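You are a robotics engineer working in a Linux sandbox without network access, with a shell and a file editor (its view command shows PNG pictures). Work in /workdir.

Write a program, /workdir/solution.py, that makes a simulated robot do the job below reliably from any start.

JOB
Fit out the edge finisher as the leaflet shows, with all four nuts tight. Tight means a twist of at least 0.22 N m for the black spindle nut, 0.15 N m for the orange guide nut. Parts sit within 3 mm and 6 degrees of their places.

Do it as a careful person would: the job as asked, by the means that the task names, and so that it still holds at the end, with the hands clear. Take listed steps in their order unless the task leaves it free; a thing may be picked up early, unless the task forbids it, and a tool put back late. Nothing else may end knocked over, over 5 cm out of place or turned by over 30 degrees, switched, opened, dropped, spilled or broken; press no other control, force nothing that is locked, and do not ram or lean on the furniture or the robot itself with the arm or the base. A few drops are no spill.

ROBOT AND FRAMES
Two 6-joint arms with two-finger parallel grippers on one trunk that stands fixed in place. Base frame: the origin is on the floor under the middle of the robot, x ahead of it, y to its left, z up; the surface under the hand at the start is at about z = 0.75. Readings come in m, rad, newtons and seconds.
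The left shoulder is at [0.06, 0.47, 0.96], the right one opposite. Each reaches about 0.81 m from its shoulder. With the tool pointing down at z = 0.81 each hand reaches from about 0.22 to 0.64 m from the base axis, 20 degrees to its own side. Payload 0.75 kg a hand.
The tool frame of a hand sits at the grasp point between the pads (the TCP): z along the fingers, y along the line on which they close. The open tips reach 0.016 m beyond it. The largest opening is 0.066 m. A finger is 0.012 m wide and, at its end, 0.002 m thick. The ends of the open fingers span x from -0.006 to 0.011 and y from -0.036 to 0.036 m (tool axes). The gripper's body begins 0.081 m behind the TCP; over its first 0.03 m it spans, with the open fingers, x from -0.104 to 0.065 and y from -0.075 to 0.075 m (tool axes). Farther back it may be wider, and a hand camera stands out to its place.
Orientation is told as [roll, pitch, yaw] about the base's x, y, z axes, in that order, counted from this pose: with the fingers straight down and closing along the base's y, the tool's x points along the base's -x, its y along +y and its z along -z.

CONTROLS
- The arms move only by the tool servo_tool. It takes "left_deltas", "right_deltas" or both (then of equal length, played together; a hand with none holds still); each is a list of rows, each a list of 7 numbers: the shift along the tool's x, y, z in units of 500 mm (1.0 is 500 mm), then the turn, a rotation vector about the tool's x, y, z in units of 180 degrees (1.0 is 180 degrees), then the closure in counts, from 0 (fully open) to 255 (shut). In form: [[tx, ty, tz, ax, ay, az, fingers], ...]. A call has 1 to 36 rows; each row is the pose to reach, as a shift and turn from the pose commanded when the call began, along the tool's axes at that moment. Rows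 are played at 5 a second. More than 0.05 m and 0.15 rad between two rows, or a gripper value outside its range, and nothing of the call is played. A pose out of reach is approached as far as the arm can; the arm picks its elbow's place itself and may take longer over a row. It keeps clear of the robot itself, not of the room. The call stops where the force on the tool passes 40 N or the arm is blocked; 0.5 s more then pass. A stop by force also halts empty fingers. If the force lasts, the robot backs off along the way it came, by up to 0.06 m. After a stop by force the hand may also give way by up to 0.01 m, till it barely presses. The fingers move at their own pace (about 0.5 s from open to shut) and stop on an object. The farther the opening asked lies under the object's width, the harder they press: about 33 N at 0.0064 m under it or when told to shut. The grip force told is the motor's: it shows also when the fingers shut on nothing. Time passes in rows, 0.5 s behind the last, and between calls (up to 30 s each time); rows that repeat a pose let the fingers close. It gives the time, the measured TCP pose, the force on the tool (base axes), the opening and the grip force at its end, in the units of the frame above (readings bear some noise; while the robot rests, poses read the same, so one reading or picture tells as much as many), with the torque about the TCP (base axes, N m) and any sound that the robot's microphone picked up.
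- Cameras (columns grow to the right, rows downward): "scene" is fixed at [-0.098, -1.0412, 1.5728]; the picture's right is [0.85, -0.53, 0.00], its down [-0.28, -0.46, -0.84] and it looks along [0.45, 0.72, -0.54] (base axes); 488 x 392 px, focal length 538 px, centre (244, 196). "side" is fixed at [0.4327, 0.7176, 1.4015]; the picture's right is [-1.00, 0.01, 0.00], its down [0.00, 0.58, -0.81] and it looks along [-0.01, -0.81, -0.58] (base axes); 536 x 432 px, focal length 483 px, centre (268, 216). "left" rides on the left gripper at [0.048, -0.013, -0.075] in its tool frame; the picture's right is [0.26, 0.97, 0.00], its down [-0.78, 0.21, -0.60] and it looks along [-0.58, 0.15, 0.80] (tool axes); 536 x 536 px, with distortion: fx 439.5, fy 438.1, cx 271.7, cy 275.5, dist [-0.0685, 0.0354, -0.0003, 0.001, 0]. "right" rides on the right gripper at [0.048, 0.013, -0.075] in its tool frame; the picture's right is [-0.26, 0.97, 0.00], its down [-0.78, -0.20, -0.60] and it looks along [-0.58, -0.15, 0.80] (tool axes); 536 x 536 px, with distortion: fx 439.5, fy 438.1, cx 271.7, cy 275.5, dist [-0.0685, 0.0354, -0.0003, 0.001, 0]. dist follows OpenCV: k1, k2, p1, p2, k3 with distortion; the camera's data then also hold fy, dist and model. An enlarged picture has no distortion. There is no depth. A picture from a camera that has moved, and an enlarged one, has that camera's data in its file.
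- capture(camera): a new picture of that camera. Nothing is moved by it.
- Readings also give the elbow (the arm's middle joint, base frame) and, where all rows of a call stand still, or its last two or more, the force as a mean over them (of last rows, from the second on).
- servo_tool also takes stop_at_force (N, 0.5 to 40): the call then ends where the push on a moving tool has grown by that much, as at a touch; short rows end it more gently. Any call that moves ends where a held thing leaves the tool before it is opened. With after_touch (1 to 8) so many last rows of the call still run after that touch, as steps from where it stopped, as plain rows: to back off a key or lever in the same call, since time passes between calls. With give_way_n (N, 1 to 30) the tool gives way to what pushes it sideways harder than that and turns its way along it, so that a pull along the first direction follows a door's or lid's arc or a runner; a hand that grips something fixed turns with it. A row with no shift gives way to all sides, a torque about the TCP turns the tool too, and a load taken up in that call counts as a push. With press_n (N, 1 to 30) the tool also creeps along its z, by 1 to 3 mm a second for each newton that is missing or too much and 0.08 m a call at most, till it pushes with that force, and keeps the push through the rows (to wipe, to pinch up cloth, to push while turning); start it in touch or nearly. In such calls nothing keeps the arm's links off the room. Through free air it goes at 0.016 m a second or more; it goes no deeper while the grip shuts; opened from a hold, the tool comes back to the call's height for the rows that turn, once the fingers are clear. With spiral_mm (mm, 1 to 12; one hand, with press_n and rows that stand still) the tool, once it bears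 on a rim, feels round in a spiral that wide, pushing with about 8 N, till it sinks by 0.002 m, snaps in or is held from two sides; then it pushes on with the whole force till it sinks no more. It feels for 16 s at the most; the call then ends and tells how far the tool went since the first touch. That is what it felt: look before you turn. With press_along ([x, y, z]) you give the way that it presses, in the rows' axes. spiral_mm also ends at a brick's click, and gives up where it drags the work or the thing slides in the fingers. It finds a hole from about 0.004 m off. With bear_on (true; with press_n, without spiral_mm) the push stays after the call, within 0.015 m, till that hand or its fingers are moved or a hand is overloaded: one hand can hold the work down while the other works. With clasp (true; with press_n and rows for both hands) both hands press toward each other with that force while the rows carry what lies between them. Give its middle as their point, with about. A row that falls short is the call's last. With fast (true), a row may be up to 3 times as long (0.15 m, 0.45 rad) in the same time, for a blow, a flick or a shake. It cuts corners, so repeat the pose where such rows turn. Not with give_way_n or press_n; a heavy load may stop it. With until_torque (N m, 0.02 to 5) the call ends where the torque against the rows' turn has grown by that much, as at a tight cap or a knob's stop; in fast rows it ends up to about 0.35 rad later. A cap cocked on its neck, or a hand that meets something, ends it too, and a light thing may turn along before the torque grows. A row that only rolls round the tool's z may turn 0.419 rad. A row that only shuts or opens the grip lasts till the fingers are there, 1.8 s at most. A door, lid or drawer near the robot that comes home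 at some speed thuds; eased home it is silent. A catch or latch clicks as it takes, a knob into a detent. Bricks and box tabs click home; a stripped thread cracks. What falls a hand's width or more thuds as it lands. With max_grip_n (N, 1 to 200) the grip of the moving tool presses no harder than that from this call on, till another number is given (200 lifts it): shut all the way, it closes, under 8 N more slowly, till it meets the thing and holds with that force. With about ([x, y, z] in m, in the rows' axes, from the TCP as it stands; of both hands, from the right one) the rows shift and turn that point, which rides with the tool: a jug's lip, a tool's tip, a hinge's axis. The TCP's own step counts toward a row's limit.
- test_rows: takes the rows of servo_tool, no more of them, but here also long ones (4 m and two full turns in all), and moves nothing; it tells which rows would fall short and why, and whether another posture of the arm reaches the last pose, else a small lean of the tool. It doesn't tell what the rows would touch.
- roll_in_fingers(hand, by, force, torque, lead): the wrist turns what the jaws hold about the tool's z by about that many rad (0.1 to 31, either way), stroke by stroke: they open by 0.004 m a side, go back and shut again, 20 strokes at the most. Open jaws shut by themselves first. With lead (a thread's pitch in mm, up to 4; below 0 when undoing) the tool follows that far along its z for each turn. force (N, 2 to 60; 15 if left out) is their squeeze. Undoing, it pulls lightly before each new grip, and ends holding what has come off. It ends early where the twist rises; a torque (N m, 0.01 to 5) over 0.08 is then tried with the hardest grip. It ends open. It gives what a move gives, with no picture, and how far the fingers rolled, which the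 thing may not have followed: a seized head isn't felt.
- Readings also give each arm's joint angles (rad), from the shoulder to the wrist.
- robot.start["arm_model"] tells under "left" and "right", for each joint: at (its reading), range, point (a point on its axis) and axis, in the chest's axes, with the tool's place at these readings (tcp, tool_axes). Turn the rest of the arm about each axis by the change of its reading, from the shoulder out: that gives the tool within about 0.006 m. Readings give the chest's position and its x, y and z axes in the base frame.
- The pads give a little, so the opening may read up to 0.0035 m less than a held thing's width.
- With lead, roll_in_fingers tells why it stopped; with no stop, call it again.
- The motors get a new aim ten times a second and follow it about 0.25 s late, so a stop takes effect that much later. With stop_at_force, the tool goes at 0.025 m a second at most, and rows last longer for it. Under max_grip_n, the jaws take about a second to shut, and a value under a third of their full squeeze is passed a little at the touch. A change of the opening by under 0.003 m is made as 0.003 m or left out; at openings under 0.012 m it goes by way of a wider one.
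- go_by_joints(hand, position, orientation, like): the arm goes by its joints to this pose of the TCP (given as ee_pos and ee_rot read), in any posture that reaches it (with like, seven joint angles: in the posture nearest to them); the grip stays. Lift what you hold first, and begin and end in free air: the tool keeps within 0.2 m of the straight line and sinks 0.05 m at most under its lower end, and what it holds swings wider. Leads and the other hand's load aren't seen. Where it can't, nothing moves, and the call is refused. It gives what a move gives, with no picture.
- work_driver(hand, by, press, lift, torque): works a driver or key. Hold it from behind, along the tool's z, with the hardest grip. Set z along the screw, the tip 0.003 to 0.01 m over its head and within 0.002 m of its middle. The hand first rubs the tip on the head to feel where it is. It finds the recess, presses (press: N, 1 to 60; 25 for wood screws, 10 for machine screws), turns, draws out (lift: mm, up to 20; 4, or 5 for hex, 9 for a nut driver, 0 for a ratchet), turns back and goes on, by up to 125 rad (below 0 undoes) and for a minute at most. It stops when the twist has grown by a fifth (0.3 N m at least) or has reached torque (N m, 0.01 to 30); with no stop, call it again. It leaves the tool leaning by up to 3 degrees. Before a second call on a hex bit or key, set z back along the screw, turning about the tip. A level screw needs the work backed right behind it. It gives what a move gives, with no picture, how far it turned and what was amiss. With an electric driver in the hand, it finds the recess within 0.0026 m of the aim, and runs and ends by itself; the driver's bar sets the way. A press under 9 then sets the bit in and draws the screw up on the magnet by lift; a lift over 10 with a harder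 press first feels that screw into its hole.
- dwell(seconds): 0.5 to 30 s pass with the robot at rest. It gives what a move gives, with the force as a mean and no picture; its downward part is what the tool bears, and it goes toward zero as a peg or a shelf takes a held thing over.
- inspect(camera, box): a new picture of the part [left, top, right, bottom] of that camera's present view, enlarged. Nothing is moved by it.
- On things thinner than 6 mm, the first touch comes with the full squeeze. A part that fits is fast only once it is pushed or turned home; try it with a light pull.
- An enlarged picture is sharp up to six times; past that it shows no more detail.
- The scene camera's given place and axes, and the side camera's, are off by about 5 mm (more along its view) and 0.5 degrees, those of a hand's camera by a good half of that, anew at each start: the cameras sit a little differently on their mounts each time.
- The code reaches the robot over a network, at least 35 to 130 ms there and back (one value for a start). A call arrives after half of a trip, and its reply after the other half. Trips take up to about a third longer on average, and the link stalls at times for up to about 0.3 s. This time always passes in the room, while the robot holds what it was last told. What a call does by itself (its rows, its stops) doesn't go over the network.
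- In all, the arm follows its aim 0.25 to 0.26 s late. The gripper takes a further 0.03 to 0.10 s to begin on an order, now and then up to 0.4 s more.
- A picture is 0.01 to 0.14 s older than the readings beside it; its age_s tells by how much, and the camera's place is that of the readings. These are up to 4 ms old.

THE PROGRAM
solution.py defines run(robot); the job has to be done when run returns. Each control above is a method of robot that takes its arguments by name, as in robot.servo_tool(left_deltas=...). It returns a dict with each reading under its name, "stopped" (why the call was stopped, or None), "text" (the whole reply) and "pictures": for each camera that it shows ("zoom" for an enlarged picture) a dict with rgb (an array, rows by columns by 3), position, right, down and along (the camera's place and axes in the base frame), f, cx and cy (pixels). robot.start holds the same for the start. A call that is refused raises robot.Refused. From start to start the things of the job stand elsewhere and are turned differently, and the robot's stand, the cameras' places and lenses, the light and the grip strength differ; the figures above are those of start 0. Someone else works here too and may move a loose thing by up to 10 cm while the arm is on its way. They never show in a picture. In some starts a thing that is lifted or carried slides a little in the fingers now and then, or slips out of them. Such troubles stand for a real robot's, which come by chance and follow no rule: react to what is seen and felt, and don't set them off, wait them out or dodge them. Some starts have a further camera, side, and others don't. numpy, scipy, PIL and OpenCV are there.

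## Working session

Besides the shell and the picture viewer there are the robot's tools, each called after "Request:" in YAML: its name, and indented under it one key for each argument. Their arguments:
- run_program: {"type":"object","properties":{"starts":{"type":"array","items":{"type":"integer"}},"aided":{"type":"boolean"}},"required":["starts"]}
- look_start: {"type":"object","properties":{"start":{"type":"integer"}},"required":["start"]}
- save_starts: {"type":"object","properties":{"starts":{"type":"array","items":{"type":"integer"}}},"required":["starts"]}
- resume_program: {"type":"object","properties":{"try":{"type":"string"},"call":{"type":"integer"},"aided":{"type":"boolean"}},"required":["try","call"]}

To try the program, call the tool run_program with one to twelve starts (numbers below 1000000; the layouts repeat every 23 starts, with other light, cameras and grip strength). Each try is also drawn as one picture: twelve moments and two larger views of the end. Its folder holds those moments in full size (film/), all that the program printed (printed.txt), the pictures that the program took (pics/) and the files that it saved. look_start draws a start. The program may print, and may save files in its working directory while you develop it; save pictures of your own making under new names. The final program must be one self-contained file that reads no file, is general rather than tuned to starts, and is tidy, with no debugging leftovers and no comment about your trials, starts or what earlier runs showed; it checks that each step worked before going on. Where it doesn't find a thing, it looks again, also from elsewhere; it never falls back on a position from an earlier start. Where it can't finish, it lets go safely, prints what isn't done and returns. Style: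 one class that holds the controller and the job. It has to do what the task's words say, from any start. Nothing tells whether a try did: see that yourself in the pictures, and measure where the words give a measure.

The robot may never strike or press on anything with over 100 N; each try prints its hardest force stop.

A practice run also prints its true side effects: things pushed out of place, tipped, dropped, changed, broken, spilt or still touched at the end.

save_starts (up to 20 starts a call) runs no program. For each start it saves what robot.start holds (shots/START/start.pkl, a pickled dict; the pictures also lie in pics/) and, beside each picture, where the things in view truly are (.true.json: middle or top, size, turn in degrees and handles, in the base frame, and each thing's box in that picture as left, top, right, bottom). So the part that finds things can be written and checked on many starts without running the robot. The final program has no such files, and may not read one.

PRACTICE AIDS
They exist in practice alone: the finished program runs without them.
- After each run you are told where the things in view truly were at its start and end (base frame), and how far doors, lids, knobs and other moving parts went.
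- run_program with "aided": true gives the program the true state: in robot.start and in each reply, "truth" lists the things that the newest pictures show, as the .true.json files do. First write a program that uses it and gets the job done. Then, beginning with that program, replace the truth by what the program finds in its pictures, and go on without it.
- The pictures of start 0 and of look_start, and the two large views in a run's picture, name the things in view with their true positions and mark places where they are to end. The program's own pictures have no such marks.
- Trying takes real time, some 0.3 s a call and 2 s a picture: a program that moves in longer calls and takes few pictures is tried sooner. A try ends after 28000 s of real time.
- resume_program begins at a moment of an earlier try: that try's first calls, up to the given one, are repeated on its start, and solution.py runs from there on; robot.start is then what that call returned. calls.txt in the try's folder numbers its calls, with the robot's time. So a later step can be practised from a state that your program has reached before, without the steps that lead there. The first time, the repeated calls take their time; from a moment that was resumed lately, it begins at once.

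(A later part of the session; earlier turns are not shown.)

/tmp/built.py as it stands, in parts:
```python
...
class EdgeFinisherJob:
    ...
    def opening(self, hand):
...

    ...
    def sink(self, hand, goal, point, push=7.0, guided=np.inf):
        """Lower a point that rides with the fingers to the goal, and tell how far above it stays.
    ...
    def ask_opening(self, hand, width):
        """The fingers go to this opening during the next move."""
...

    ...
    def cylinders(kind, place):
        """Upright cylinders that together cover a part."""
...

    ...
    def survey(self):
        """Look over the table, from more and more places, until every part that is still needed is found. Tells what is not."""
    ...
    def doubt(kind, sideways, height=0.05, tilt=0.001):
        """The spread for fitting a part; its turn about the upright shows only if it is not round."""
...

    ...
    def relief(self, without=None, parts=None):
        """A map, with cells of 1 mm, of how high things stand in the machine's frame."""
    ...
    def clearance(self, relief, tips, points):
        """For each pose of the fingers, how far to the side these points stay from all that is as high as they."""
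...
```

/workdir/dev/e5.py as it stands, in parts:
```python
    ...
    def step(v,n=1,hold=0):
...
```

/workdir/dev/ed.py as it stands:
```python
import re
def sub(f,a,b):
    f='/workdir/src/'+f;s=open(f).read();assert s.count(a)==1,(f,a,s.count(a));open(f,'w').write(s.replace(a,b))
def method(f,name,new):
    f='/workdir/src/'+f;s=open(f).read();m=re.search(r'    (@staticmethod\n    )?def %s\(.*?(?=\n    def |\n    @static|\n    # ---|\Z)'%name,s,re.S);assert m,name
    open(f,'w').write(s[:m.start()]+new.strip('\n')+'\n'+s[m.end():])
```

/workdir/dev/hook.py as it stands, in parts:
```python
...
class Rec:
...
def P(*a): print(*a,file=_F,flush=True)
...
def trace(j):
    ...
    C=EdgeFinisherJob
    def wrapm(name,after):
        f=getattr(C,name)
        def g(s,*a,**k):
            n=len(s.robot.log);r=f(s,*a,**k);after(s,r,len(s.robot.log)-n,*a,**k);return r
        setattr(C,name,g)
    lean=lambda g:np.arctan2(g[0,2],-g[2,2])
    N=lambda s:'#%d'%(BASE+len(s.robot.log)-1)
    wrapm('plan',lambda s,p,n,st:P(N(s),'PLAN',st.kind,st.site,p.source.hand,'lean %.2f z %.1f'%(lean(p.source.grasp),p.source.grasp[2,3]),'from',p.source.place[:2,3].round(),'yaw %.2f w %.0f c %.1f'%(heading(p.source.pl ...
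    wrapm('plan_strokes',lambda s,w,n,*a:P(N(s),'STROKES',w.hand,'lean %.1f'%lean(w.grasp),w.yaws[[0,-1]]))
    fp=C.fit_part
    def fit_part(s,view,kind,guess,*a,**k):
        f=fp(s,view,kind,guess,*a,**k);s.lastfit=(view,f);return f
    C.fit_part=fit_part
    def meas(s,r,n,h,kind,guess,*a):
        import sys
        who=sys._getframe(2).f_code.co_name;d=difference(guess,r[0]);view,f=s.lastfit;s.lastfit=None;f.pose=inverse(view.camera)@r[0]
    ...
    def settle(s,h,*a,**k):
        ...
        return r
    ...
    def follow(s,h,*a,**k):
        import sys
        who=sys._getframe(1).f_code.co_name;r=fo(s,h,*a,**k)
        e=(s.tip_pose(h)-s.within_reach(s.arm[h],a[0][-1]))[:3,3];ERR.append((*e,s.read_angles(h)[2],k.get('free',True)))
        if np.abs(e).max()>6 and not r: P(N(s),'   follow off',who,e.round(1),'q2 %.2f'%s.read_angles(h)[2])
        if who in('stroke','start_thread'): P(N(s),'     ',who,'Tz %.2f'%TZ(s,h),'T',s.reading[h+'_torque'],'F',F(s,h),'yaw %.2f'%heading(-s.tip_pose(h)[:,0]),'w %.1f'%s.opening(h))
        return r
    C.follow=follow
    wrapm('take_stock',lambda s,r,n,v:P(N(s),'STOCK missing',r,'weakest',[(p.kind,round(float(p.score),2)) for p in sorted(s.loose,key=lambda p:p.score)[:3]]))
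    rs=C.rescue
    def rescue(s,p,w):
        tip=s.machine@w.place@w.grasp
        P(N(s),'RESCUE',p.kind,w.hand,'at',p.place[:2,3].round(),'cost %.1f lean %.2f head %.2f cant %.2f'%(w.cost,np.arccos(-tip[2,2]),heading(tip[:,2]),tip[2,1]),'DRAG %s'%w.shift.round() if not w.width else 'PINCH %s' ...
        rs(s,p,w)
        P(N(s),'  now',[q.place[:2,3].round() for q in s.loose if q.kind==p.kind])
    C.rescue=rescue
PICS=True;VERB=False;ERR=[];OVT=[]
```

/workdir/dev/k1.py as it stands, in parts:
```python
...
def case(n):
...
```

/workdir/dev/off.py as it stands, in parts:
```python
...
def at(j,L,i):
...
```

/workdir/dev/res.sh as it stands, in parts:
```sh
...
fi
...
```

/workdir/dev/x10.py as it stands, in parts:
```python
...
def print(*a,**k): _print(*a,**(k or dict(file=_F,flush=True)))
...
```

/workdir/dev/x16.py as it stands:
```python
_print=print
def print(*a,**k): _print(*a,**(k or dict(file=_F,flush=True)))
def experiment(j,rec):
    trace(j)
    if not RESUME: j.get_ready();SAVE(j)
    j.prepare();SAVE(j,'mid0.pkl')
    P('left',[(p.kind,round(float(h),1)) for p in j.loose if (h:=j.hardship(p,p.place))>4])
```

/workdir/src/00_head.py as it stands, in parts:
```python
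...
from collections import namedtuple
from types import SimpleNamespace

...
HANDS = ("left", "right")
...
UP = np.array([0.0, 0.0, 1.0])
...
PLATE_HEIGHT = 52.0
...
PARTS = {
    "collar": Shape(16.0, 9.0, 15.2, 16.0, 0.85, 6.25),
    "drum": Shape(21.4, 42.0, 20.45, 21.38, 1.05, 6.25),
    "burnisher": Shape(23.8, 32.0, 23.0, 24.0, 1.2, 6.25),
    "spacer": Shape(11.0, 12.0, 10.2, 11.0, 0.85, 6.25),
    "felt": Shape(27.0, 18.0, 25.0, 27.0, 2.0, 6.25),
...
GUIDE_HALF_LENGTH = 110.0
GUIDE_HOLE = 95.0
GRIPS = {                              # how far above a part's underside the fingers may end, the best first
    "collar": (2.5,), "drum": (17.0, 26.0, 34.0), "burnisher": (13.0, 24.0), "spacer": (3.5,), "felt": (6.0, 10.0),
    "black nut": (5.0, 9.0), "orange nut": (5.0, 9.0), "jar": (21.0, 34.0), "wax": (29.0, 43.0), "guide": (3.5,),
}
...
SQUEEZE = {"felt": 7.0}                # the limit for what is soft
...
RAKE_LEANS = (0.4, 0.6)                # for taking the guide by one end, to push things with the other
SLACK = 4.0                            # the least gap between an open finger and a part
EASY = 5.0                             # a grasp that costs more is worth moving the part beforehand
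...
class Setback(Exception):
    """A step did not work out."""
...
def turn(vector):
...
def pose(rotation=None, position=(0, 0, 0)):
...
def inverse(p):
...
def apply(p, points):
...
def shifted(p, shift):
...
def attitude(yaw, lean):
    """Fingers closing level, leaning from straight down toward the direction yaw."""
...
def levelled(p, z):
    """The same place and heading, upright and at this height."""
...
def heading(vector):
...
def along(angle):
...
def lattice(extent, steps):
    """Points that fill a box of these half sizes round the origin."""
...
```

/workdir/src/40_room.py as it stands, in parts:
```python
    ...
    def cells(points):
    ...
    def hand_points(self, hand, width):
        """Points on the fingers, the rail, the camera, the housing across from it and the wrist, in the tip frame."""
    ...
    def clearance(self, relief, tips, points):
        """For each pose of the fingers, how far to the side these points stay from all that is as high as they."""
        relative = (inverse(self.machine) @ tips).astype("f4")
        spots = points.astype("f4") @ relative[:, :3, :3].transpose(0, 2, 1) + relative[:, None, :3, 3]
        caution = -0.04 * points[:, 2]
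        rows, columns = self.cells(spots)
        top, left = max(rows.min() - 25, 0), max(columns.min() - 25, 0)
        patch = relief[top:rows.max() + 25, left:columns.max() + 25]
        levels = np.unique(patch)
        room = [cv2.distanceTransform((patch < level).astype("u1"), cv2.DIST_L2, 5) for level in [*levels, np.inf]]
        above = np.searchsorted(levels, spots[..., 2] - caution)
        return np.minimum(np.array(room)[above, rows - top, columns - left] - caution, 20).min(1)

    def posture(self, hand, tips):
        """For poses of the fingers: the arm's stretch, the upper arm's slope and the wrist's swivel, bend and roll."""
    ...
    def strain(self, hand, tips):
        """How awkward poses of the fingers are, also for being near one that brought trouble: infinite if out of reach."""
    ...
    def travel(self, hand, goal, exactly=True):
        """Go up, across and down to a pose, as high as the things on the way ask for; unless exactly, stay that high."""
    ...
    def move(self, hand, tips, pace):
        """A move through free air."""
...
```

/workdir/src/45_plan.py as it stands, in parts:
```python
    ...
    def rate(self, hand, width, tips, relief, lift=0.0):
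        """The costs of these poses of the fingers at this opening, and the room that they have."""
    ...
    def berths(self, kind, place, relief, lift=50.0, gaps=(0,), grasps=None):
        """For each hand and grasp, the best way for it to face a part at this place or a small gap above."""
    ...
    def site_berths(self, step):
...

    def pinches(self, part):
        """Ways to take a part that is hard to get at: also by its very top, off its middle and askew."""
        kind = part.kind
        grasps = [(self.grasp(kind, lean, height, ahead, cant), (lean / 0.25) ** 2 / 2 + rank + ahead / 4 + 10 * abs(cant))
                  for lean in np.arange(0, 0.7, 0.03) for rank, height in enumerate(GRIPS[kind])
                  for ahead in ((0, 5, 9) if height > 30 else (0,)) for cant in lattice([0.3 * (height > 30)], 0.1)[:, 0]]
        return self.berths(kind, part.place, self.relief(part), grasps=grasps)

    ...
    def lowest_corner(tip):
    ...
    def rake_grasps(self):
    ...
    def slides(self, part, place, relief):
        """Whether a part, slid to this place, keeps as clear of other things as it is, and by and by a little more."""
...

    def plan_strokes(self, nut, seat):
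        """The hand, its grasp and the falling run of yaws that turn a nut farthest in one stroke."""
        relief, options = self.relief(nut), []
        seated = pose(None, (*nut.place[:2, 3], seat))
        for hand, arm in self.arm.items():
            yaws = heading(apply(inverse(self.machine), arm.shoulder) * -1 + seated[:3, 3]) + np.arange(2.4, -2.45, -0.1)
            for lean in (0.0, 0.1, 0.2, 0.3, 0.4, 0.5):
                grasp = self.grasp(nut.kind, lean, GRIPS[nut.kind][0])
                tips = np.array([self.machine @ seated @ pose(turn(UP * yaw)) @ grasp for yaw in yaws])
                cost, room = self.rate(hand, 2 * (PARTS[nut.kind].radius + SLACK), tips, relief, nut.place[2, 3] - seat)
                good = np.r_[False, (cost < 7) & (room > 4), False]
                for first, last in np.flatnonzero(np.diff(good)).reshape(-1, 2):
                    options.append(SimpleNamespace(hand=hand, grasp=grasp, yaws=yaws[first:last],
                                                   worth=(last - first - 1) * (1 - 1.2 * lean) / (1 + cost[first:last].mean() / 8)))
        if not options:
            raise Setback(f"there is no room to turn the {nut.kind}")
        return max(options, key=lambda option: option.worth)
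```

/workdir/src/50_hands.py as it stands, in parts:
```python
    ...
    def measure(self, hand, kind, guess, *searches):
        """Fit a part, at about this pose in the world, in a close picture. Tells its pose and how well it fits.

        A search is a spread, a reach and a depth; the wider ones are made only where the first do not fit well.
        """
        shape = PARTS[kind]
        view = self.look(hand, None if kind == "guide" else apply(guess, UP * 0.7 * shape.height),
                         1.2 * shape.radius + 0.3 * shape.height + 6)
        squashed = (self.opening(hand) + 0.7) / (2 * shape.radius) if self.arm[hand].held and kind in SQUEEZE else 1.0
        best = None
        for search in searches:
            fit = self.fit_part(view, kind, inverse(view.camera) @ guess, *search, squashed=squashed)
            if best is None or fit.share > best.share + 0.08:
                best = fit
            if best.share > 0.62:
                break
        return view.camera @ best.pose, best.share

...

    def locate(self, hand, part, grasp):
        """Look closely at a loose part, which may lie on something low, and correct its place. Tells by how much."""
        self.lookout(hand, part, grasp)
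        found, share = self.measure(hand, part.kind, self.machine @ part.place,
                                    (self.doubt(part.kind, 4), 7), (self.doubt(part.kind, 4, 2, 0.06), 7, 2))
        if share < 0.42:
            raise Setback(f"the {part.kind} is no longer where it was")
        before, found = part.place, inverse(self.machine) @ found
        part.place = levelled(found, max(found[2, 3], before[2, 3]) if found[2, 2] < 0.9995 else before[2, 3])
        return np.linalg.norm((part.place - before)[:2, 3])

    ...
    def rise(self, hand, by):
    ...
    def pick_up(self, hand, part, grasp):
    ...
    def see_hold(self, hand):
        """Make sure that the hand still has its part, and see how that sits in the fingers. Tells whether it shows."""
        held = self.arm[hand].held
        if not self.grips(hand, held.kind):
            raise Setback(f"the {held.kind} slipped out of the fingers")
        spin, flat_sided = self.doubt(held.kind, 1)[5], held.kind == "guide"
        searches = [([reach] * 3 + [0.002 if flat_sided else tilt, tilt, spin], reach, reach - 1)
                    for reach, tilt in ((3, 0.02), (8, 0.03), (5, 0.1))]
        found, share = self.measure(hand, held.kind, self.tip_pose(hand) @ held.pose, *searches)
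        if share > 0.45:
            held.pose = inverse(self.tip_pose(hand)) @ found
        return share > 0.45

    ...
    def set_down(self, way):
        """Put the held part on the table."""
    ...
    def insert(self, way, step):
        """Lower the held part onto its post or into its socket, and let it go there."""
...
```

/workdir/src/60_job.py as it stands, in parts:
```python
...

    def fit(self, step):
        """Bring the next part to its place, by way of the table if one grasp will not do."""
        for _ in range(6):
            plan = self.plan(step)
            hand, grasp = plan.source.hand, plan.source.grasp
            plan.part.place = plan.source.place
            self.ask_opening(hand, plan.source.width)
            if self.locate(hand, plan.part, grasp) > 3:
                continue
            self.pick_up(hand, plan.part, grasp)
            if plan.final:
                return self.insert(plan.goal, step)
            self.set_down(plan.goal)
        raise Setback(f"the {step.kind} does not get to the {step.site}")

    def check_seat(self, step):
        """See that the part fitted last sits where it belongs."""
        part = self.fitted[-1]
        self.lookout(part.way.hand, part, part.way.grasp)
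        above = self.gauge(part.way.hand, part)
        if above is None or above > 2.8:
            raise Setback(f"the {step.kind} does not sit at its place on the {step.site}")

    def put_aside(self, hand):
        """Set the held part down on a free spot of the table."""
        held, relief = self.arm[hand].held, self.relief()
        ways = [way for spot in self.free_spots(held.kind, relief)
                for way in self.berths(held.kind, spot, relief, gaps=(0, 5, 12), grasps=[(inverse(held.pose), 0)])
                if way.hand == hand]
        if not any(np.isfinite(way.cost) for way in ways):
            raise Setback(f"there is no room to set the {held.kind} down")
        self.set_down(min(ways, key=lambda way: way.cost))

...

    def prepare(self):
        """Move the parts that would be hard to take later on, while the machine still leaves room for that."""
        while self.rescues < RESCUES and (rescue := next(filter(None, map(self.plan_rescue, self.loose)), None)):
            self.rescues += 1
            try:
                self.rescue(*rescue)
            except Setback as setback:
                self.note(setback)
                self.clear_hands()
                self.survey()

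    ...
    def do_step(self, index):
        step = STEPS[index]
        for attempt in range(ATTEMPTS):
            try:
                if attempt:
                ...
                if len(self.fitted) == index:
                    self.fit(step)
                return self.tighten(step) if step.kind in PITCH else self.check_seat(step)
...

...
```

```bash
cd /workdir/dev && cat > e_tmp.py <<'EOF'
from ed import *
method('45_plan.py','rods','''
    @staticmethod
    def rods(kind):
        """Poses of the guide in which its end, or a side near that, leans on a part's rim to push it along x; their costs."""
        radius, height = PARTS[kind][:2]
        end = lattice((12, 12, 6), 1.0) + (GUIDE_HALF_LENGTH - 12, 0, 6)
        rods, efforts = [], []
        for face in [np.eye(3)] + [turn((0, np.pi / 2, 0)) @ turn((k * np.pi / 2, 0, 0)) for k in range(4)]:
            for slope, spin in lattice((0.2, 1.2), (0.1, 0.15)) + (0.5, 0):
                rotation = turn((0, slope, 0)) @ turn((spin, 0, 0)) @ face
                points = end @ rotation.T
                rim = points[:, 2].min() + min(height - 1.5, 12)
                points = points[points[:, 2] < rim]
                touch = points[points[:, 0] > points[:, 0].max() - 0.7].mean(0)
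                for aside in (-3.5, 0, 3.5):
                    rods.append(pose(rotation, (-radius - touch[0], aside - touch[1], height - rim)))
                    efforts.append(abs(aside) / 3 + (face[0, 0] < 0.5) + spin ** 2)
        return np.array(rods), np.array(efforts)
''')
method('45_plan.py','rakes','''
    def rakes(self, part):
        """For each hand and grasp of the guide, the best way to push a part with it to where it is easy to take."""
        relief, (rods, efforts) = self.relief(part), self.rods(part.kind)
        outline = lattice((GUIDE_HALF_LENGTH, 12, 6), (10, 6, 6)) + 6 * UP
        ways = [SimpleNamespace(hand=hand, grasp=grasp, cost=np.inf) for hand in HANDS for grasp, _ in self.rake_grasps()]
        for angle in np.arange(0, 6.2, np.pi / 12):
            route = list(self.route(part, along(angle), relief))
            for way in ways if len(route) > 2 else ():
                turned, costs = pose(turn(UP * angle)) @ rods, efforts
                for length, place in [(-15, shifted(part.place, -15 * along(angle))), *route[1:]]:
                    poses = self.machine @ pose(None, place[:3, 3]) @ turned
                    cost = self.rate(way.hand, 24, poses @ way.grasp, relief, 70)[0]
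                    cost[cost < np.inf] += self.crowding(self.clearance(relief, poses[cost < np.inf], outline) + 1)
                    turned, costs, = turned[cost < np.inf], costs[cost < np.inf]
        return ways
''')
EOF
sed -n '/def drags/,/return ways/p' ../src/45_plan.py | head -5
```

```text
    def drags(self, part):
        """Ways to pull a part along the table, with a corner of the shut fingers in its hole, to where it is easy to take."""
        def trail(place, shift):
            front = apply(place, hole) + shift
            return pose(turn(UP * heading(front - apply(place, -hole))), front) @ pose(None, -hole)
```

```bash
cd /workdir && grep -H RESCUE runs/04[4-7]_*/o.txt | sed 's/runs.//; s/.o.txt:#[0-9]* RESCUE//' | cut -c1-130
```

```text
044_start0 collar right at [134.  41.] cost 4.4 lean 0.55 head 1.21 cant 0.25 DRAG [ 30. -52.   0.]
044_start1 guide left at [-122. -100.] cost 0.8 lean 0.35 head -1.12 cant 0.00 DRAG [-35.  20.   0.]
044_start1 jar left at [120. 121.] cost 5.5 lean 0.49 head -0.63 cant -0.30 PINCH [ 2.   0.  30.3]
044_start10 collar right at [ 116. -112.] cost 3.2 lean 0.70 head 1.49 cant 0.00 DRAG [ 21. -77.   0.]
044_start10 jar right at [110.  -1.] cost 10.7 lean 0.54 head 0.68 cant 0.20 PINCH [11.1  0.  32.4]
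044_start11 orange nut left at [122. -45.] cost 2.7 lean 0.50 head -1.38 cant -0.23 DRAG [16. 58.  0.]
044_start2 orange nut right at [144. -54.] cost 5.5 lean 0.55 head 0.80 cant 0.44 DRAG [  -0. -180.    0.]
044_start5 guide left at [-123.    9.] cost 0.8 lean 0.35 head -1.10 cant 0.00 DRAG [-35. -20.   0.]
044_start7 guide left at [-116. -104.] cost 0.7 lean 0.50 head -1.23 cant 0.00 DRAG [-35. -20.   0.]
044_start7 burnisher right at [ 136. -155.] cost 1.3 lean 0.33 head 0.87 cant 0.00 PINCH [ 2.1  0.  14.1]
044_start7 black nut right at [129. -87.] cost 3.5 lean 0.60 head 1.19 cant 0.27 DRAG [  31. -116.    0.]
044_start7 jar left at [103.  -2.] cost 6.9 lean 0.31 head -0.86 cant -0.20 PINCH [10.   0.  31.5]
044_start9 spacer right at [157. -51.] cost 10.6 lean 0.60 head 0.80 cant 0.48 DRAG [  31. -116.    0.]
044_start9 guide left at [-115.   55.] cost 0.8 lean 0.40 head -1.07 cant 0.00 DRAG [-40.   0.   0.]
046_start1 guide left at [-122. -101.] cost 0.8 lean 0.35 head -1.43 cant 0.00 DRAG [-35.  20.   0.]
046_start1 jar left at [120. 123.] cost 5.5 lean 0.49 head -0.81 cant -0.30 PINCH [ 2.   0.  30.3]
046_start10 collar right at [ 117. -111.] cost 3.2 lean 0.70 head 1.49 cant 0.00 DRAG [ -0. -60.   0.]
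046_start10 jar right at [110.  -1.] cost 10.9 lean 0.54 head 0.68 cant 0.20 PINCH [11.1  0.  32.4]
046_start5 guide left at [-123.    9.] cost 0.8 lean 0.35 head -1.10 cant 0.00 DRAG [-35. -20.   0.]
047_start12 black nut left at [133. 131.] cost 3.1 lean 0.60 head -0.89 cant 0.00 DRAG [-42.  42.   0.]
047_start14 guide left at [-164.   34.] cost 2.4 lean 0.50 head -2.59 cant -0.40 DRAG [40.  0.  0.]
047_start17 burnisher left at [115. -50.] cost 3.0 lean 0.50 head -1.29 cant 0.00 DRAG [30. 52.  0.]
047_start17 burnisher right at [ 119. -130.] cost 5.7 lean 0.60 head 0.90 cant 0.00 DRAG [ 35. -20.   0.]
047_start18 burnisher right at [ 112. -139.] cost 0.4 lean 0.12 head -0.34 cant 0.00 PINCH [ 0.7  0.  13.4]
047_start19 drum left at [109.  95.] cost 10.1 lean 0.75 head -1.08 cant -0.57 DRAG [26. 97.  0.]
```

```bash
cd /workdir/dev && cat > e_tmp.py <<'EOF'
from ed import *
import re
f='/workdir/src/45_plan.py';s=open(f).read()
a=s.index('    def drags(');b=s.index('    def plan_strokes(')
s=s[:a]+'''    def slides(self, part, place, hand, tips, efforts, angle, width=0, load=np.empty((0, 3))):
        """Ways to slide a part in one direction, with the fingers at one of these poses, to where it is easy to take."""
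        def gap(place):
            return min(free[self.cells(centre)] - radius for centre, radius, *_ in self.cylinders(part.kind, place))

        relief, costs = self.relief(part), efforts
        free = cv2.distanceTransform((relief == -PLATE_HEIGHT).astype("u1"), cv2.DIST_L2, 5)
        front, back = (apply(place, (end * GUIDE_HOLE * (part.kind == "guide"), 0, 0)) for end in (1, -1))
        for length in range(0, 201, 20):
            shift = length * along(angle)
            trailing = pose(turn(UP * heading(front + shift - back)), front + shift) @ pose(None, -apply(inverse(place), front))
            if gap(trailing) < min(gap(place), 7) - 1.5:
                return
            costs = np.maximum(costs, efforts + self.rate(hand, width, self.machine @ pose(None, shift) @ tips, relief, 40, load)[0])
            tips, efforts, costs = (values[costs < np.inf] for values in (tips, efforts, costs))
            if not len(tips):
                return
            if length >= 40:
                yield SimpleNamespace(hand=hand, place=place, tip=tips[costs.argmin()], shift=shift,
                                      cost=costs.min() + length / 80 + self.hardship(part, trailing))

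    def drags(self, part):
        """Ways to pull a part with a corner of the shut fingers in its hole. A tall part would tip."""
        shape = PARTS[part.kind]
        if not shape.mouth or shape.height > 1.5 * shape.radius:
            return
        hole = np.array([GUIDE_HOLE * (part.kind == "guide"), 0, shape.height - 3])
        angles = np.array([(yaw, lean, roll) for yaw in np.arange(0, 6.25, 0.1)
                           for lean in np.arange(0.35, 1.06, 0.05) for roll in (-1, -0.5, 0, 0.5, 1)])
        grasps = [pose(attitude(yaw, lean) @ turn(UP * roll), hole) for yaw, lean, roll in angles]
        grasps = np.array([grasp @ pose(None, -self.lowest_corner(grasp)) for grasp in grasps])
        efforts = (np.maximum(angles[:, 1] - 0.6, 0) / 0.15) ** 2 + np.abs(angles[:, 2])
        for place in (part.place, part.place @ pose(turn(UP * np.pi)))[:1 + (part.kind == "guide")]:
            for hand in HANDS:
                best = (self.rate(hand, 0, self.machine @ place @ grasps, self.relief(part), 40)[0] + efforts).argsort()[:30]
                for angle in DIRECTIONS:
                    yield from self.slides(part, place, hand, place @ grasps[best], efforts[best], angle)

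    def rake_grasps(self):
        return [(self.grasp("guide", lean, GRIPS["guide"][0], 22 - GUIDE_HALF_LENGTH), 0) for lean in RAKE_LEANS]

    @staticmethod
    def rods(kind):
        """Poses of the guide in which its end, or a side near that, is about to push a part's rim along x; their costs."""
        radius, height = PARTS[kind][:2]
        end = lattice((12, 12, 6), 1.0) + (GUIDE_HALF_LENGTH - 12, 0, 6)
        rods, efforts = [], []
        for face in [np.eye(3)] + [turn((0, np.pi / 2, 0)) @ turn((k * np.pi / 2, 0, 0)) for k in range(4)]:
            for slope, spin in lattice((0.2, 1.2), (0.1, 0.15)) + (0.5, 0):
                rotation = turn((0, slope, 0)) @ turn((spin, 0, 0)) @ face
                points = end @ rotation.T
                rim = points[:, 2].min() + min(height - 1.5, 12)
                points = points[points[:, 2] < rim]
                touch = points[points[:, 0] > points[:, 0].max() - 0.7].mean(0)
                for aside in (-3.5, 0, 3.5):
                    rods.append(pose(rotation, (-radius - STAND_OFF - touch[0], aside - touch[1], height - rim)))
                    efforts.append(abs(aside) / 3 + 2 * (face[0, 0] < 0.5) + spin ** 2)
        return np.array(rods), np.array(efforts)

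    def rakes(self, part):
        """For each hand and grasp of the guide, the best way to push a part with it."""
        rods, efforts = self.rods(part.kind)
        outline = lattice((GUIDE_HALF_LENGTH, 12, 6), (10, 6, 6)) + 6 * UP
        for hand in HANDS:
            for grasp, _ in self.rake_grasps():
                ways = [way for angle in DIRECTIONS
                        for way in self.slides(part, part.place, hand, pose(turn(UP * angle), part.place[:3, 3]) @ rods @ grasp,
                                               efforts, angle, 2 * PARTS["guide"].radius, apply(inverse(grasp), outline))]
                yield min([*ways, SimpleNamespace(cost=np.inf)], key=lambda way: way.cost)

    def plan_rescue(self, part):
        """What to do now if a part would be hard to take later on: move it, or else a neighbour."""
        hardship = self.hardship(part, part.place)
        if hardship < EASY + 2:
            return None
        options = [(way.cost, partial(self.pinch, part, way)) for way in self.pinches(part)]
        options += [(way.cost, partial(self.drag, part, way)) for way in self.drags(part)]
        if min(hardship, *(cost for cost, _ in options)) > 2 * EASY and part.kind != "guide":
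            ways = list(self.rakes(part))
            options.append((min(way.cost for way in ways) + EASY, partial(self.rake, part, ways)))
        for other in self.loose if np.isinf(hardship) else ():
            distance = np.linalg.norm((other.place - part.place)[:2, 3])
            if other is not part and distance < 130:
                options += [(way.cost + 3 * EASY + distance / 10, partial(self.pinch, other, way)) for way in self.pinches(other)]
        cost, rescue = min(options, key=lambda option: option[0])
        return rescue if cost < hardship - 1 else None

'''+s[b:]
open(f,'w').write(s)
method('45_plan.py','rate','''
    def rate(self, hand, width, tips, relief, lift=0.0, load=np.empty((0, 3))):
        """The costs of these poses of the fingers, at this opening and with these points held, and the room that they have."""
        cost = (self.strain(hand, tips) + self.strain(hand, pose(None, UP * lift) @ tips)) / 2
        room, possible = np.zeros(cost.shape), np.isfinite(cost)
        if possible.any():
            room[possible] = self.clearance(relief, tips[possible], np.vstack([self.hand_points(hand, width), load]))
        return np.where(room > 1.5, cost + (np.maximum(10 - room, 0) / 3) ** 2, np.inf), room
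''')
sub('40_room.py','caution = -0.04 * points[:, 2]','caution = np.maximum(-0.04 * points[:, 2], 0)')
sub('00_head.py','from types import','from functools import partial\nfrom types import')
sub('00_head.py','''SLACK = 4.0 ''','''STAND_OFF = 7.0                        # how far behind such a thing it is set down
DIRECTIONS = np.arange(24) * np.pi / 12
SLACK = 4.0 ''')

method('50_hands.py','drag','''
    def fetch(self, kind, goals, grasps=None):
        """Take a part in a grasp that suits one of these goals, by way of the table if need be. Tells the plan for it."""
        for _ in range(6):
            plan = self.plan(kind, goals, grasps)
            plan.part.place = plan.source.place
            if self.locate(plan.source.hand, plan.part, plan.source.grasp, plan.source.width) > 3:
                continue
            self.pick_up(plan.source.hand, plan.part, plan.source.grasp)
            if plan.final:
                return plan
            self.set_down(plan.goal)
        raise Setback(f"the {kind} cannot be taken in the right grasp")

    def pinch(self, part, way):
        """Lift a part from where it is hard to get at."""
        part.place = way.place
        if self.locate(way.hand, part, way.grasp, way.width) < 3:
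            self.pick_up(way.hand, part, way.grasp)
            self.put_aside(way.hand)

    def drag(self, part, way):
        """Put a corner of the shut fingers in a part's hole and pull the part along the table."""
        hand, grasp, part.place = way.hand, inverse(way.place) @ way.tip, way.place
        if self.locate(hand, part, grasp, 0) > 3:
            return
        tip = self.machine @ part.place @ grasp
        corner = self.lowest_corner(tip)
        self.travel(hand, shifted(tip, UP * 20))
        self.settle(hand, shifted(tip, UP * 7), corner, level=0.7)
        tip = shifted(tip, UP * (self.sink(hand, apply(tip, corner) - 3 * UP, corner, 6, 6.3) - 8))
        self.follow(hand, [tip, shifted(tip, self.machine[:3, :3] @ way.shift)], pace=5, free=False)
        self.rise(hand, 25)
        self.survey()

    def rake(self, part, ways):
        """Take the guide by one end and push a part along the table with the other, a short way at a time."""
        plan = self.fetch("guide", ways, self.rake_grasps())
        way, hand, held = plan.goal, plan.goal.hand, self.arm[plan.goal.hand].held
        rod, length = way.tip @ inverse(plan.source.grasp), np.linalg.norm(way.shift)
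        ahead, aside = way.shift / length, np.cross(UP, way.shift / length)

        def behind_part(shift):
            moved = (part.place - way.place)[:3, 3]
            return self.machine @ shifted(rod, moved - aside * np.clip(moved @ aside, -2, 2) + shift) @ inverse(held.pose)

        self.travel(hand, behind_part(UP * 45))
        for stroke in range(int(length / 30) + 4):
            self.see_hold(hand)
            found, share = self.measure(hand, part.kind, self.machine @ part.place, (self.doubt(part.kind, 4), 7), (self.doubt(part.kind, 8), 16))
            if share > 0.42:
                part.place = levelled(inverse(self.machine) @ found, part.place[2, 3])
            elif not stroke:
                raise Setback(f"the {part.kind} is no longer where it was")
            left = length - (part.place - way.place)[:3, 3] @ ahead
            if left < 6:
                break
            end = apply(held.pose, (GUIDE_HALF_LENGTH, 0, 6))
            if not stroke:
                self.settle(hand, behind_part(UP * 45), end, level=1.2, height=3)
            self.settle(hand, behind_part(0), end, level=1, height=1)
            self.move(hand, [behind_part(ahead * (STAND_OFF + min(left, 30)))], 4)
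            part.place = shifted(part.place, ahead * min(left, 30))
            self.move(hand, [behind_part(0)], 8)
        self.rise(hand, 60)
        self.set_down(plan.source)
        self.survey()
''')
sub('50_hands.py','''    def locate(self, hand, part, grasp):
        """Look closely at a loose part, which may lie on something low, and correct its place. Tells by how much."""
''','''    def locate(self, hand, part, grasp, width):
        """Look closely at a loose part, which may lie on something low, and correct its place. Tells by how much."""
        self.ask_opening(hand, width)
''')
sub('50_hands.py','''        squashed = (self.opening(hand) + 0.7) / (2 * shape.radius) if self.arm[hand].held and kind in SQUEEZE else 1.0
''','''        held = self.arm[hand].held
        squashed = (self.opening(hand) + 0.7) / (2 * shape.radius) if held and held.kind == kind and kind in SQUEEZE else 1.0
''')
f='/workdir/src/60_job.py';s=open(f).read()
a=s.index('    def fit(');b=s.index('    def check_seat(');s=s[:a]+s[b:]
a=s.index('    def put_aside(');b=s.index('    def rescue(');c=s.index('    def prepare(');pa=s[a:b];s=s[:a]+s[c:]
open(f,'w').write(s)
sub('50_hands.py','    def fetch(',pa+'    def fetch(')
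sub('60_job.py','self.rescue(*rescue)','rescue()')
sub('60_job.py','self.fit(step)','self.insert(self.fetch(step.kind, self.site_berths(step)).goal, step)')
h=open('hook.py').read()
h=h.replace("lambda s,p,n,st:P(N(s),'PLAN',st.kind,st.site,","lambda s,p,n,kind,*a:P(N(s),'PLAN',kind,")
a=h.index("    rs=C.rescue");b=h.index("PICS=True")
h=h[:a]+'''    def wrapr(name):
        rs=getattr(C,name)
        def rescue(s,p,ways):
            w=min(ways,key=lambda w:w.cost) if name=='rake' else ways
            tip=s.machine@(w.place@w.grasp if name=='pinch' else w.tip)
            P(N(s),'RESCUE',name,p.kind,w.hand,'at',p.place[:2,3].round(),'cost %.1f lean %.2f head %.2f cant %.2f'%(w.cost,np.arccos(-tip[2,2]),heading(tip[:,2]),tip[2,1]),w.grasp[:3,3].round(1) if name=='pinch' else w.shift.round())
            rs(s,p,ways)
            P(N(s),'  now',[q.place[:2,3].round() for q in s.loose if q.kind==p.kind])
        setattr(C,name,rescue)
    for name in ('pinch','drag','rake'): wrapr(name)
'''+h[b:]
open('hook.py','w').write(h)
EOF
python3 e_tmp.py && cat > k6.py <<'EOF'
from k1 import *
for n in map(int,sys.argv[1:]):
    j,p=case(n);t=time.time()
    if n in (18,19): j.clutter[j.clutter==6-PLATE_HEIGHT]=-PLATE_HEIGHT
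    r=j.plan_rescue(p)
    if r and r.args[0] is not p:
        print('L',n,r.func.__name__,r.args[0].kind);j.loose=[q for q in j.loose if q is not r.args[0]];r=j.plan_rescue(p)
    print('L',n,p.kind,'%.1fs'%(time.time()-t),r and r.func.__name__)
    if not r or r.func.__name__!='rake': continue
    W=r.args[1]
    for w,g in zip(W,j.rake_grasps()*2):
        if np.isfinite(w.cost):
            tip=j.machine@w.tip
            print('  ',w.hand,'th %.1f c %.1f'%(np.arctan2(g[0][0,2],-g[0][2,2]),w.cost),w.shift[:2].round(),'rod dir',(w.tip@inverse(g[0]))[:3,0],'tool',tip[:3,2],np.array(j.posture(w.hand,tip)))
    try:
        pl=j.plan('guide',W,j.rake_grasps());print('   plan',pl.source.hand,pl.final,'%.1f %.1f %.1f'%(pl.cost,pl.source.cost,pl.goal.cost))
    except Setback as e: print(e)
EOF
(python3 k6.py 8 13 15 16 > /tmp/kA.txt &  python3 k6.py 18 21 19 > /tmp/kB.txt; wait); cat /tmp/kA.txt /tmp/kB.txt
```

```text
L 8 orange nut 14.6s rake
   left th 0.4 c 4.5 [  -0. -100.] rod dir [-0.   -0.83 -0.56] tool [ 0.72 -0.01 -0.69] [509.83   0.69   0.88   0.64  -0.74]
   left th 0.6 c 4.0 [  -0. -100.] rod dir [-0.   -0.88 -0.48] tool [ 0.56 -0.21 -0.8 ] [506.42   0.72   0.26   0.51  -1.22]
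   right th 0.4 c 5.7 [-26. -97.] rod dir [-0.19  0.44 -0.88] tool [ 0.8   0.04 -0.59] [567.11   0.53  -0.84   0.78   1.5 ]
   right th 0.6 c 5.5 [-26. -97.] rod dir [-0.04  0.41 -0.91] tool [ 0.78  0.06 -0.63] [554.7    0.61  -0.8    0.77   1.5 ]
   plan left True 5.8 1.3 4.5
L 13 collar 9.5s rake
   left th 0.4 c 4.8 [  -0. -140.] rod dir [-0.   -0.88 -0.48] tool [ 0.63 -0.02 -0.78] [489.13   0.76   0.65   0.55  -0.88]
   left th 0.6 c 5.0 [  -0. -120.] rod dir [-0.   -0.88 -0.48] tool [ 0.46 -0.17 -0.87] [504.98   0.75   0.1    0.63  -1.36]
   right th 0.4 c 8.6 [  -0. -120.] rod dir [-0.15  0.29 -0.94] tool [ 0.85  0.15 -0.5 ] [583.57   0.42  -0.92   0.75   1.65]
   right th 0.6 c 8.3 [  -0. -120.] rod dir [ 0.    0.3  -0.96] tool [ 0.83  0.16 -0.54] [567.59   0.53  -0.92   0.73   1.6 ]
   plan left True 7.3 2.5 4.8
L 15 spacer 16.0s rake
   left th 0.4 c 4.2 [  -0. -120.] rod dir [-0.   -0.88 -0.48] tool [ 0.63 -0.02 -0.78] [475.94   0.8    0.75   0.62  -0.66]
   left th 0.6 c 4.2 [  -0. -120.] rod dir [-0.   -0.88 -0.48] tool [ 0.47 -0.17 -0.87] [485.6    0.81   0.23   0.61  -1.12]
   right th 0.4 c 6.7 [  -0. -140.] rod dir [-0.43  0.27 -0.86] tool [ 0.66  0.22 -0.72] [577.89   0.51  -0.39   0.78   2.14]
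   right th 0.6 c 6.4 [  -0. -140.] rod dir [-0.3   0.28 -0.91] tool [ 0.62  0.23 -0.75] [564.49   0.61  -0.35   0.78   2.14]
   plan left True 7.4 3.2 4.2
L 16 collar 8.1s None
L 18 pinch burnisher
L 18 collar 18.8s rake
   right th 0.4 c 13.4 [ 26. -97.] rod dir [-0.44  0.52 -0.73] tool [ 0.62  0.61 -0.49] [498.92   0.7    1.41   0.52  -2.27]
   right th 0.6 c 6.7 [  -0. -120.] rod dir [ 0.    0.3  -0.96] tool [-0.01  0.96 -0.3 ] [552.62   0.49   1.31   1.41  -1.25]
   plan right True 10.2 3.5 6.7
L 21 spacer 11.5s rake
   left th 0.4 c 8.7 [  -0. -140.] rod dir [-0.   -0.76 -0.64] tool [ 0.72  0.07 -0.69] [471.51   0.84   0.97   0.61  -0.76]
   left th 0.6 c 8.6 [  -0. -140.] rod dir [-0.   -0.76 -0.64] tool [ 0.56 -0.04 -0.83] [491.67   0.84   0.42   0.65  -1.24]
   right th 0.4 c 13.4 [  -0. -140.] rod dir [-0.15  0.39 -0.91] tool [ 0.85  0.21 -0.48] [588.37   0.37  -0.9    0.7    1.58]
   right th 0.6 c 13.2 [  -0. -140.] rod dir [ 0.    0.39 -0.92] tool [ 0.82  0.22 -0.52] [572.16   0.49  -0.91   0.67   1.53]
   plan left True 9.6 0.8 8.7
L 19 drum 6.7s rake
   left th 0.4 c 9.1 [ 0. 80.] rod dir [-0.3  -0.37 -0.88] tool [ 0.77 -0.25 -0.59] [571.87   0.56   0.32   0.55  -2.23]
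   left th 0.6 c 7.7 [  0. 100.] rod dir [-0.15 -0.29 -0.94] tool [ 0.73 -0.2  -0.65] [573.69   0.59   0.37   0.7   -2.24]
   right th 0.4 c 14.8 [ 0. 60.] rod dir [ 0.    0.96 -0.3 ] tool [ 0.72  0.21 -0.66] [546.83   0.5   -0.64   0.44   0.8 ]
   right th 0.6 c 10.6 [ 0. 60.] rod dir [ 0.    0.92 -0.39] tool [ 0.65  0.32 -0.69] [550.91   0.53  -0.2    0.45   1.3 ]
   plan left True 9.6 1.9 7.7
```

```bash
cd /workdir/dev && cat > e_tmp.py <<'EOF'
from ed import *
sub('45_plan.py','def pinches(self, part):','def pinches(self, part, relief):')
sub('45_plan.py','return self.berths(kind, part.place, self.relief(part), grasps=grasps)','return self.berths(kind, part.place, relief, grasps=grasps)')
sub('45_plan.py','def slides(self, part, place, hand,','def slides(self, part, place, relief, hand,')
sub('45_plan.py','''        relief, costs = self.relief(part), efforts
        free = cv2.distanceTransform((relief == -PLATE_HEIGHT).astype("u1"), cv2.DIST_L2, 5)
''','''        free, costs = cv2.distanceTransform((relief == -PLATE_HEIGHT).astype("u1"), cv2.DIST_L2, 5), efforts
''')
sub('45_plan.py','def drags(self, part):','def drags(self, part, relief):')
sub('45_plan.py','self.machine @ place @ grasps, self.relief(part), 40)','self.machine @ place @ grasps, relief, 40)')
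sub('45_plan.py','self.slides(part, place, hand, place @','self.slides(part, place, relief, hand, place @')
method('45_plan.py','rakes','''
    def rakes(self, part, relief):
        """For each hand and grasp of the guide, the best way to push a part with it."""
        rods, efforts = self.rods(part.kind)
        outline = lattice((GUIDE_HALF_LENGTH, 12, 6), (10, 6, 6)) + 6 * UP
        for hand in HANDS:
            for grasp, _ in self.rake_grasps():
                ways = [SimpleNamespace(cost=np.inf)]
                for angle in DIRECTIONS:
                    tips = pose(turn(UP * angle), part.place[:3, 3]) @ rods @ grasp
                    ways += self.slides(part, part.place, relief, hand, tips, efforts, angle, 24, apply(inverse(grasp), outline))
                yield min(ways, key=lambda way: way.cost)

    def way_out(self, part, relief):
        """The cost of the best way to move a part that is hard to get at, and the action for it."""
        options = [(way.cost, partial(self.pinch, part, way)) for way in self.pinches(part, relief)]
        options += [(way.cost, partial(self.drag, part, way)) for way in self.drags(part, relief)]
        if min(cost for cost, _ in options) > 2 * EASY and part.kind != "guide":
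            ways = list(self.rakes(part, relief))
            options.append((min(way.cost for way in ways) + EASY, partial(self.rake, part, ways)))
        return min(options, key=lambda option: option[0])
''')
method('45_plan.py','plan_rescue','''
    def plan_rescue(self, part):
        """What to do now if a part would be hard to take later on: move it, or first a neighbour that is in the way."""
        hardship = self.hardship(part, part.place)
        if hardship < EASY + 2:
            return None
        cost, rescue = self.way_out(part, self.relief(part))
        nearest = sorted(self.loose, key=lambda other: np.linalg.norm((other.place - part.place)[:2, 3]))
        for count in range(1, min(len(nearest), 4)) if min(cost, hardship) > 3 * EASY else ():
            if self.way_out(part, self.relief(parts=self.fitted + nearest[count + 1:]))[0] < min(cost, hardship) - EASY:
                effort, making_room = self.way_out(nearest[count], self.relief(nearest[count]))
                if effort < np.inf:
                    return making_room
        return rescue if cost < hardship - 1 else None
''')
EOF
python3 e_tmp.py; (python3 k6.py 16 > /tmp/kA.txt &  python3 k6.py 18 > /tmp/kB.txt; wait); cat /tmp/kA.txt /tmp/kB.txt; cd ..; dev/res.sh 047_start13 mid.pkl dev/x16.py
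```

```text
L 16 drag collar
L 16 collar 21.9s rake
   left th 0.4 c 6.6 [  -0. -180.] rod dir [-0.   -0.83 -0.56] tool [ 0.72  0.01 -0.69] [463.06   0.83   0.99   0.48  -0.68]
   left th 0.6 c 6.7 [  -0. -160.] rod dir [-0.   -0.83 -0.56] tool [ 0.56 -0.12 -0.82] [485.94   0.82   0.29   0.53  -1.32]
   right th 0.4 c 12.1 [  -0. -140.] rod dir [-0.15  0.39 -0.91] tool [ 0.85  0.21 -0.48] [584.56   0.4   -0.92   0.68   1.56]
   right th 0.6 c 11.5 [  -0. -140.] rod dir [ 0.    0.39 -0.92] tool [ 0.82  0.22 -0.52] [567.82   0.51  -0.93   0.65   1.51]
   plan left True 8.3 1.6 6.6
L 18 pinch burnisher
L 18 collar 28.4s rake
   right th 0.4 c 13.4 [ 26. -97.] rod dir [-0.44  0.52 -0.73] tool [ 0.62  0.61 -0.49] [498.92   0.7    1.41   0.52  -2.27]
   right th 0.6 c 6.7 [  -0. -120.] rod dir [ 0.    0.3  -0.96] tool [-0.01  0.96 -0.3 ] [552.62   0.49   1.31   1.41  -1.25]
   plan right True 10.2 3.5 6.7
RESUME='/workdir/runs/047_start13/mid.pkl';RESUME0='/workdir/runs/047_start13/log.pkl';BASE=111
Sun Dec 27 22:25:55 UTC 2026
```

```bash
cd /workdir/dev && cat > e_tmp.py <<'EOF'
from ed import *
sub('45_plan.py','''                effort, making_room = self.way_out(nearest[count], self.relief(nearest[count]))
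                if effort < np.inf:
                    return making_room
''','''                way = min(self.pinches(nearest[count], self.relief(nearest[count])), key=lambda way: way.cost)
                if way.cost < np.inf:
                    return partial(self.pinch, nearest[count], way)
''')
EOF
python3 e_tmp.py; cd ..; dev/res.sh 047_start13 mid.pkl dev/x16.py
```

```text
RESUME='/workdir/runs/047_start13/mid.pkl';RESUME0='/workdir/runs/047_start13/log.pkl';BASE=111
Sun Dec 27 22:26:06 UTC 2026
```

Request:
resume_program:
  try: "047_start13"
  call: 111
  aided: true

```text
start 13: the program ran to its end; ended at 313 s after 123 calls; force stops 0; side effects: none; picture: runs/049_start13/film.png
truly, at the start (base frame, m): steel collar middle [0.36, 0.166, 0.754], turned 65.0 degrees; sanding drum middle [0.332, 0.344, 0.771], turned 140.0 degrees; steel collar middle [0.611, 0.213, 0.754], turned 146.0 degrees; steel collar middle [0.548, -0.151, 0.754], turned -8.0 degrees; grooved burnisher middle [0.349, -0.035, 0.766], turned -89.0 degrees; brass spacer middle [0.306, -0.139, 0.756], turned 4.0 degrees; felt buff middle [0.364, 0.045, 0.759], turned -120.0 degrees; steel collar middle [0.6, 0.016, 0.754], turned 132.0 degrees; strap guide middle [0.293, 0.112, 0.756], turned 90.0 degrees; beeswax stick middle [0.636, -0.168, 0.777], turned -115.0 degrees; little gum jar middle [0.45, 0.299, 0.77], turned 60.0 degrees; black spindle nut middle [0.433, 0.382, 0.758], turned -116.0 degrees; orange guide nut middle [0.63, 0.337, 0.758], turned 73.0 degrees; black spindle nut middle [0.394, -0.216, 0.758], turned 72.0 degrees; orange guide nut middle [0.392, -0.091, 0.758], turned -8.0 degrees; scrap tray middle [0.445, -0.383,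 0.763], turned -90.0 degrees
truly, at the end (base frame, m): steel collar middle [0.36, 0.166, 0.754], turned 65.0 degrees; sanding drum middle [0.332, 0.344, 0.771], turned 140.0 degrees; steel collar middle [0.611, 0.213, 0.754], turned 146.0 degrees; steel collar middle [0.548, -0.151, 0.754], turned -8.0 degrees; grooved burnisher middle [0.349, -0.035, 0.766], turned -89.0 degrees; brass spacer middle [0.306, -0.139, 0.756], turned 4.0 degrees; felt buff middle [0.364, 0.045, 0.759], turned -120.0 degrees; steel collar middle [0.603, -0.122, 0.754], turned 135.0 degrees; strap guide middle [0.294, 0.11, 0.756], turned 90.0 degrees; beeswax stick middle [0.636, -0.168, 0.777], turned -115.0 degrees; little gum jar middle [0.45, 0.299, 0.77], turned 60.0 degrees; black spindle nut middle [0.433, 0.382, 0.758], turned -116.0 degrees; orange guide nut middle [0.63, 0.337, 0.758], turned 73.0 degrees; black spindle nut middle [0.394, -0.216, 0.758], turned 72.0 degrees; orange guide nut middle [0.392, -0.091, 0.758], turned -8.0 degrees; scrap tray middle [0.445, -0.383, 0.763], turned -90.0 degrees
```

```bash
cd /workdir && cut -c1-200 runs/049_start13/o.txt
```

```text
#111 RESCUE rake collar left at [105. -42.] cost 4.8 lean 0.68 head -0.04 cant 0.60 [  -0. -140.    0.]
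#111 PLAN guide left lean 0.40 z 4.8 from [-203.   51.] yaw -1.56 w 42 c 2.5 to [105. -42. -52.] yaw -0.00 c 4.8 
#116    locate d [0.6 0.4 0.2] [ 0.  -0.1 -0.1] share 0.86 at [-202.9   50.8  -51.8] tilt [-0.   0.1] w 42.0 ([0.293, 0.112, 0.756], 90.0, 0)
#127    see_hold d [-0.5  0.6  1.7] [ 0.  -0.2  0.3] share 0.86 at [-204.3   52.6  -26.8] tilt [0.5 0.1] w 23.5 ([0.291, 0.114, 0.78], 90.0, 0)
#132    see_hold d [ 0.6 -0.5 -0.3] [ 0.   0.  -0.1] share 0.82 at [113.3  78.   52.7] tilt [-38.8 -20.3] w 23.5 ([0.604, 0.136, 0.858], 90.0, 50)
#134    rake d [-0.1 -1.4 -0. ] [ 0.1 -0.  -0. ] share 0.68 at [105.4 -43.6 -52. ] tilt [-0.  -0.1] w 23.5 ([0.6, 0.016, 0.754], 132.0, 0)
#141    see_hold d [-0.5  0.1  0.7] [ 0.  -0.2  0.1] share 0.82 at [112.5  45.7   7.5] tilt [-39. -20.] w 23.5 ([0.604, 0.103, 0.813], 90.0, 50)
#143    rake d [ 0.8  0.6 -0. ] [ 0.1  0.  -0. ] share 0.61 at [106.2 -73.  -52. ] tilt [ 0.  -0.1] w 23.5 ([0.601, -0.014, 0.754], 135.0, 0)
#149    see_hold d [-0.5  0.1  0.5] [-0.  -0.2  0.1] share 0.84 at [113.4  16.9   8.1] tilt [-39.1 -20.1] w 23.5 ([0.604, 0.075, 0.813], 90.0, 50)
#151    rake d [ 1.3  0.7 -0. ] [ 0.1  0.  -0. ] share 0.63 at [ 107.5 -102.3  -52. ] tilt [ 0.  -0.1] w 23.5 ([0.602, -0.043, 0.754], 135.0, 0)
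#156    see_hold d [-0.7  0.1  1. ] [-0.  -0.4  0.1] share 0.83 at [112.2 -13.2   8.7] tilt [-39.  -19.7] w 23.5 ([0.603, 0.044, 0.814], 90.0, 50)
#158    rake d [-0.   0.3 -0. ] [0.1 0.  0. ] share 0.50 at [ 107.5 -132.   -52. ] tilt [ 0.  -0.1] w 23.5 ([0.602, -0.073, 0.754], 135.0, 0)
#164    see_hold d [-0.1  0.1  0.3] [ 0.  -0.2  0.1] share 0.83 at [113.1 -43.    8. ] tilt [-38.9 -19.9] w 23.5 ([0.604, 0.015, 0.813], 90.0, 50)
#166    rake d [ 1.1  0.7 -0. ] [0. 0. 0.] share 0.54 at [ 108.5 -161.3  -52. ] tilt [ 0. -0.] w 23.5 ([0.603, -0.101, 0.754], 135.0, 0)
#172    see_hold d [-0.5  0.2  0.9] [-0.  -0.4  0.1] share 0.84 at [113.5 -63.6   8.9] tilt [-39.  -19.7] w 23.5 ([0.604, -0.006, 0.814], 89.0, 50)
#174    rake d [ 0.1  0.5 -0. ] [ 0.1  0.  -0. ] share 0.52 at [ 108.6 -181.7  -52. ] tilt [ 0.  -0.1] w 23.5 ([0.603, -0.122, 0.754], 135.0, 0)
#180    see_hold d [-0.2 -0.3 -1.1] [ 0.  -0.1 -0.1] share 0.86 at [-202.1   51.   -32.4] tilt [-0.4 -0. ] w 23.5 ([0.293, 0.112, 0.775], 90.0, 0)
#188    !! force left [-5.2, 10.3, 27.1]
#188    sink left 3.0 in 7 F [-5.0, 10.0, 27.0] [-200.4   48.8  -50. ]
#188    let go at [-200.4   48.8  -50. ] tilt [-0.8  0.8] F [-5.0, 10.0, 27.0]
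#234 STOCK missing [] weakest [('burnisher', 1.99), ('orange nut', 2.22), ('felt', 2.47)]
#234   now [array([-136.,  105.]), array([  53., -211.]), array([115., 153.]), array([ 109., -182.])]
SAVED mid0.pkl at call 234
left []
follow errors mean [-0.21  0.28 -0.28] sd [0.9  0.81 1.18] 43
overtravel [[0.7, 1.6, 1.7, 1.7], [0.5, 1.5, 2.4, 2.5]]
```

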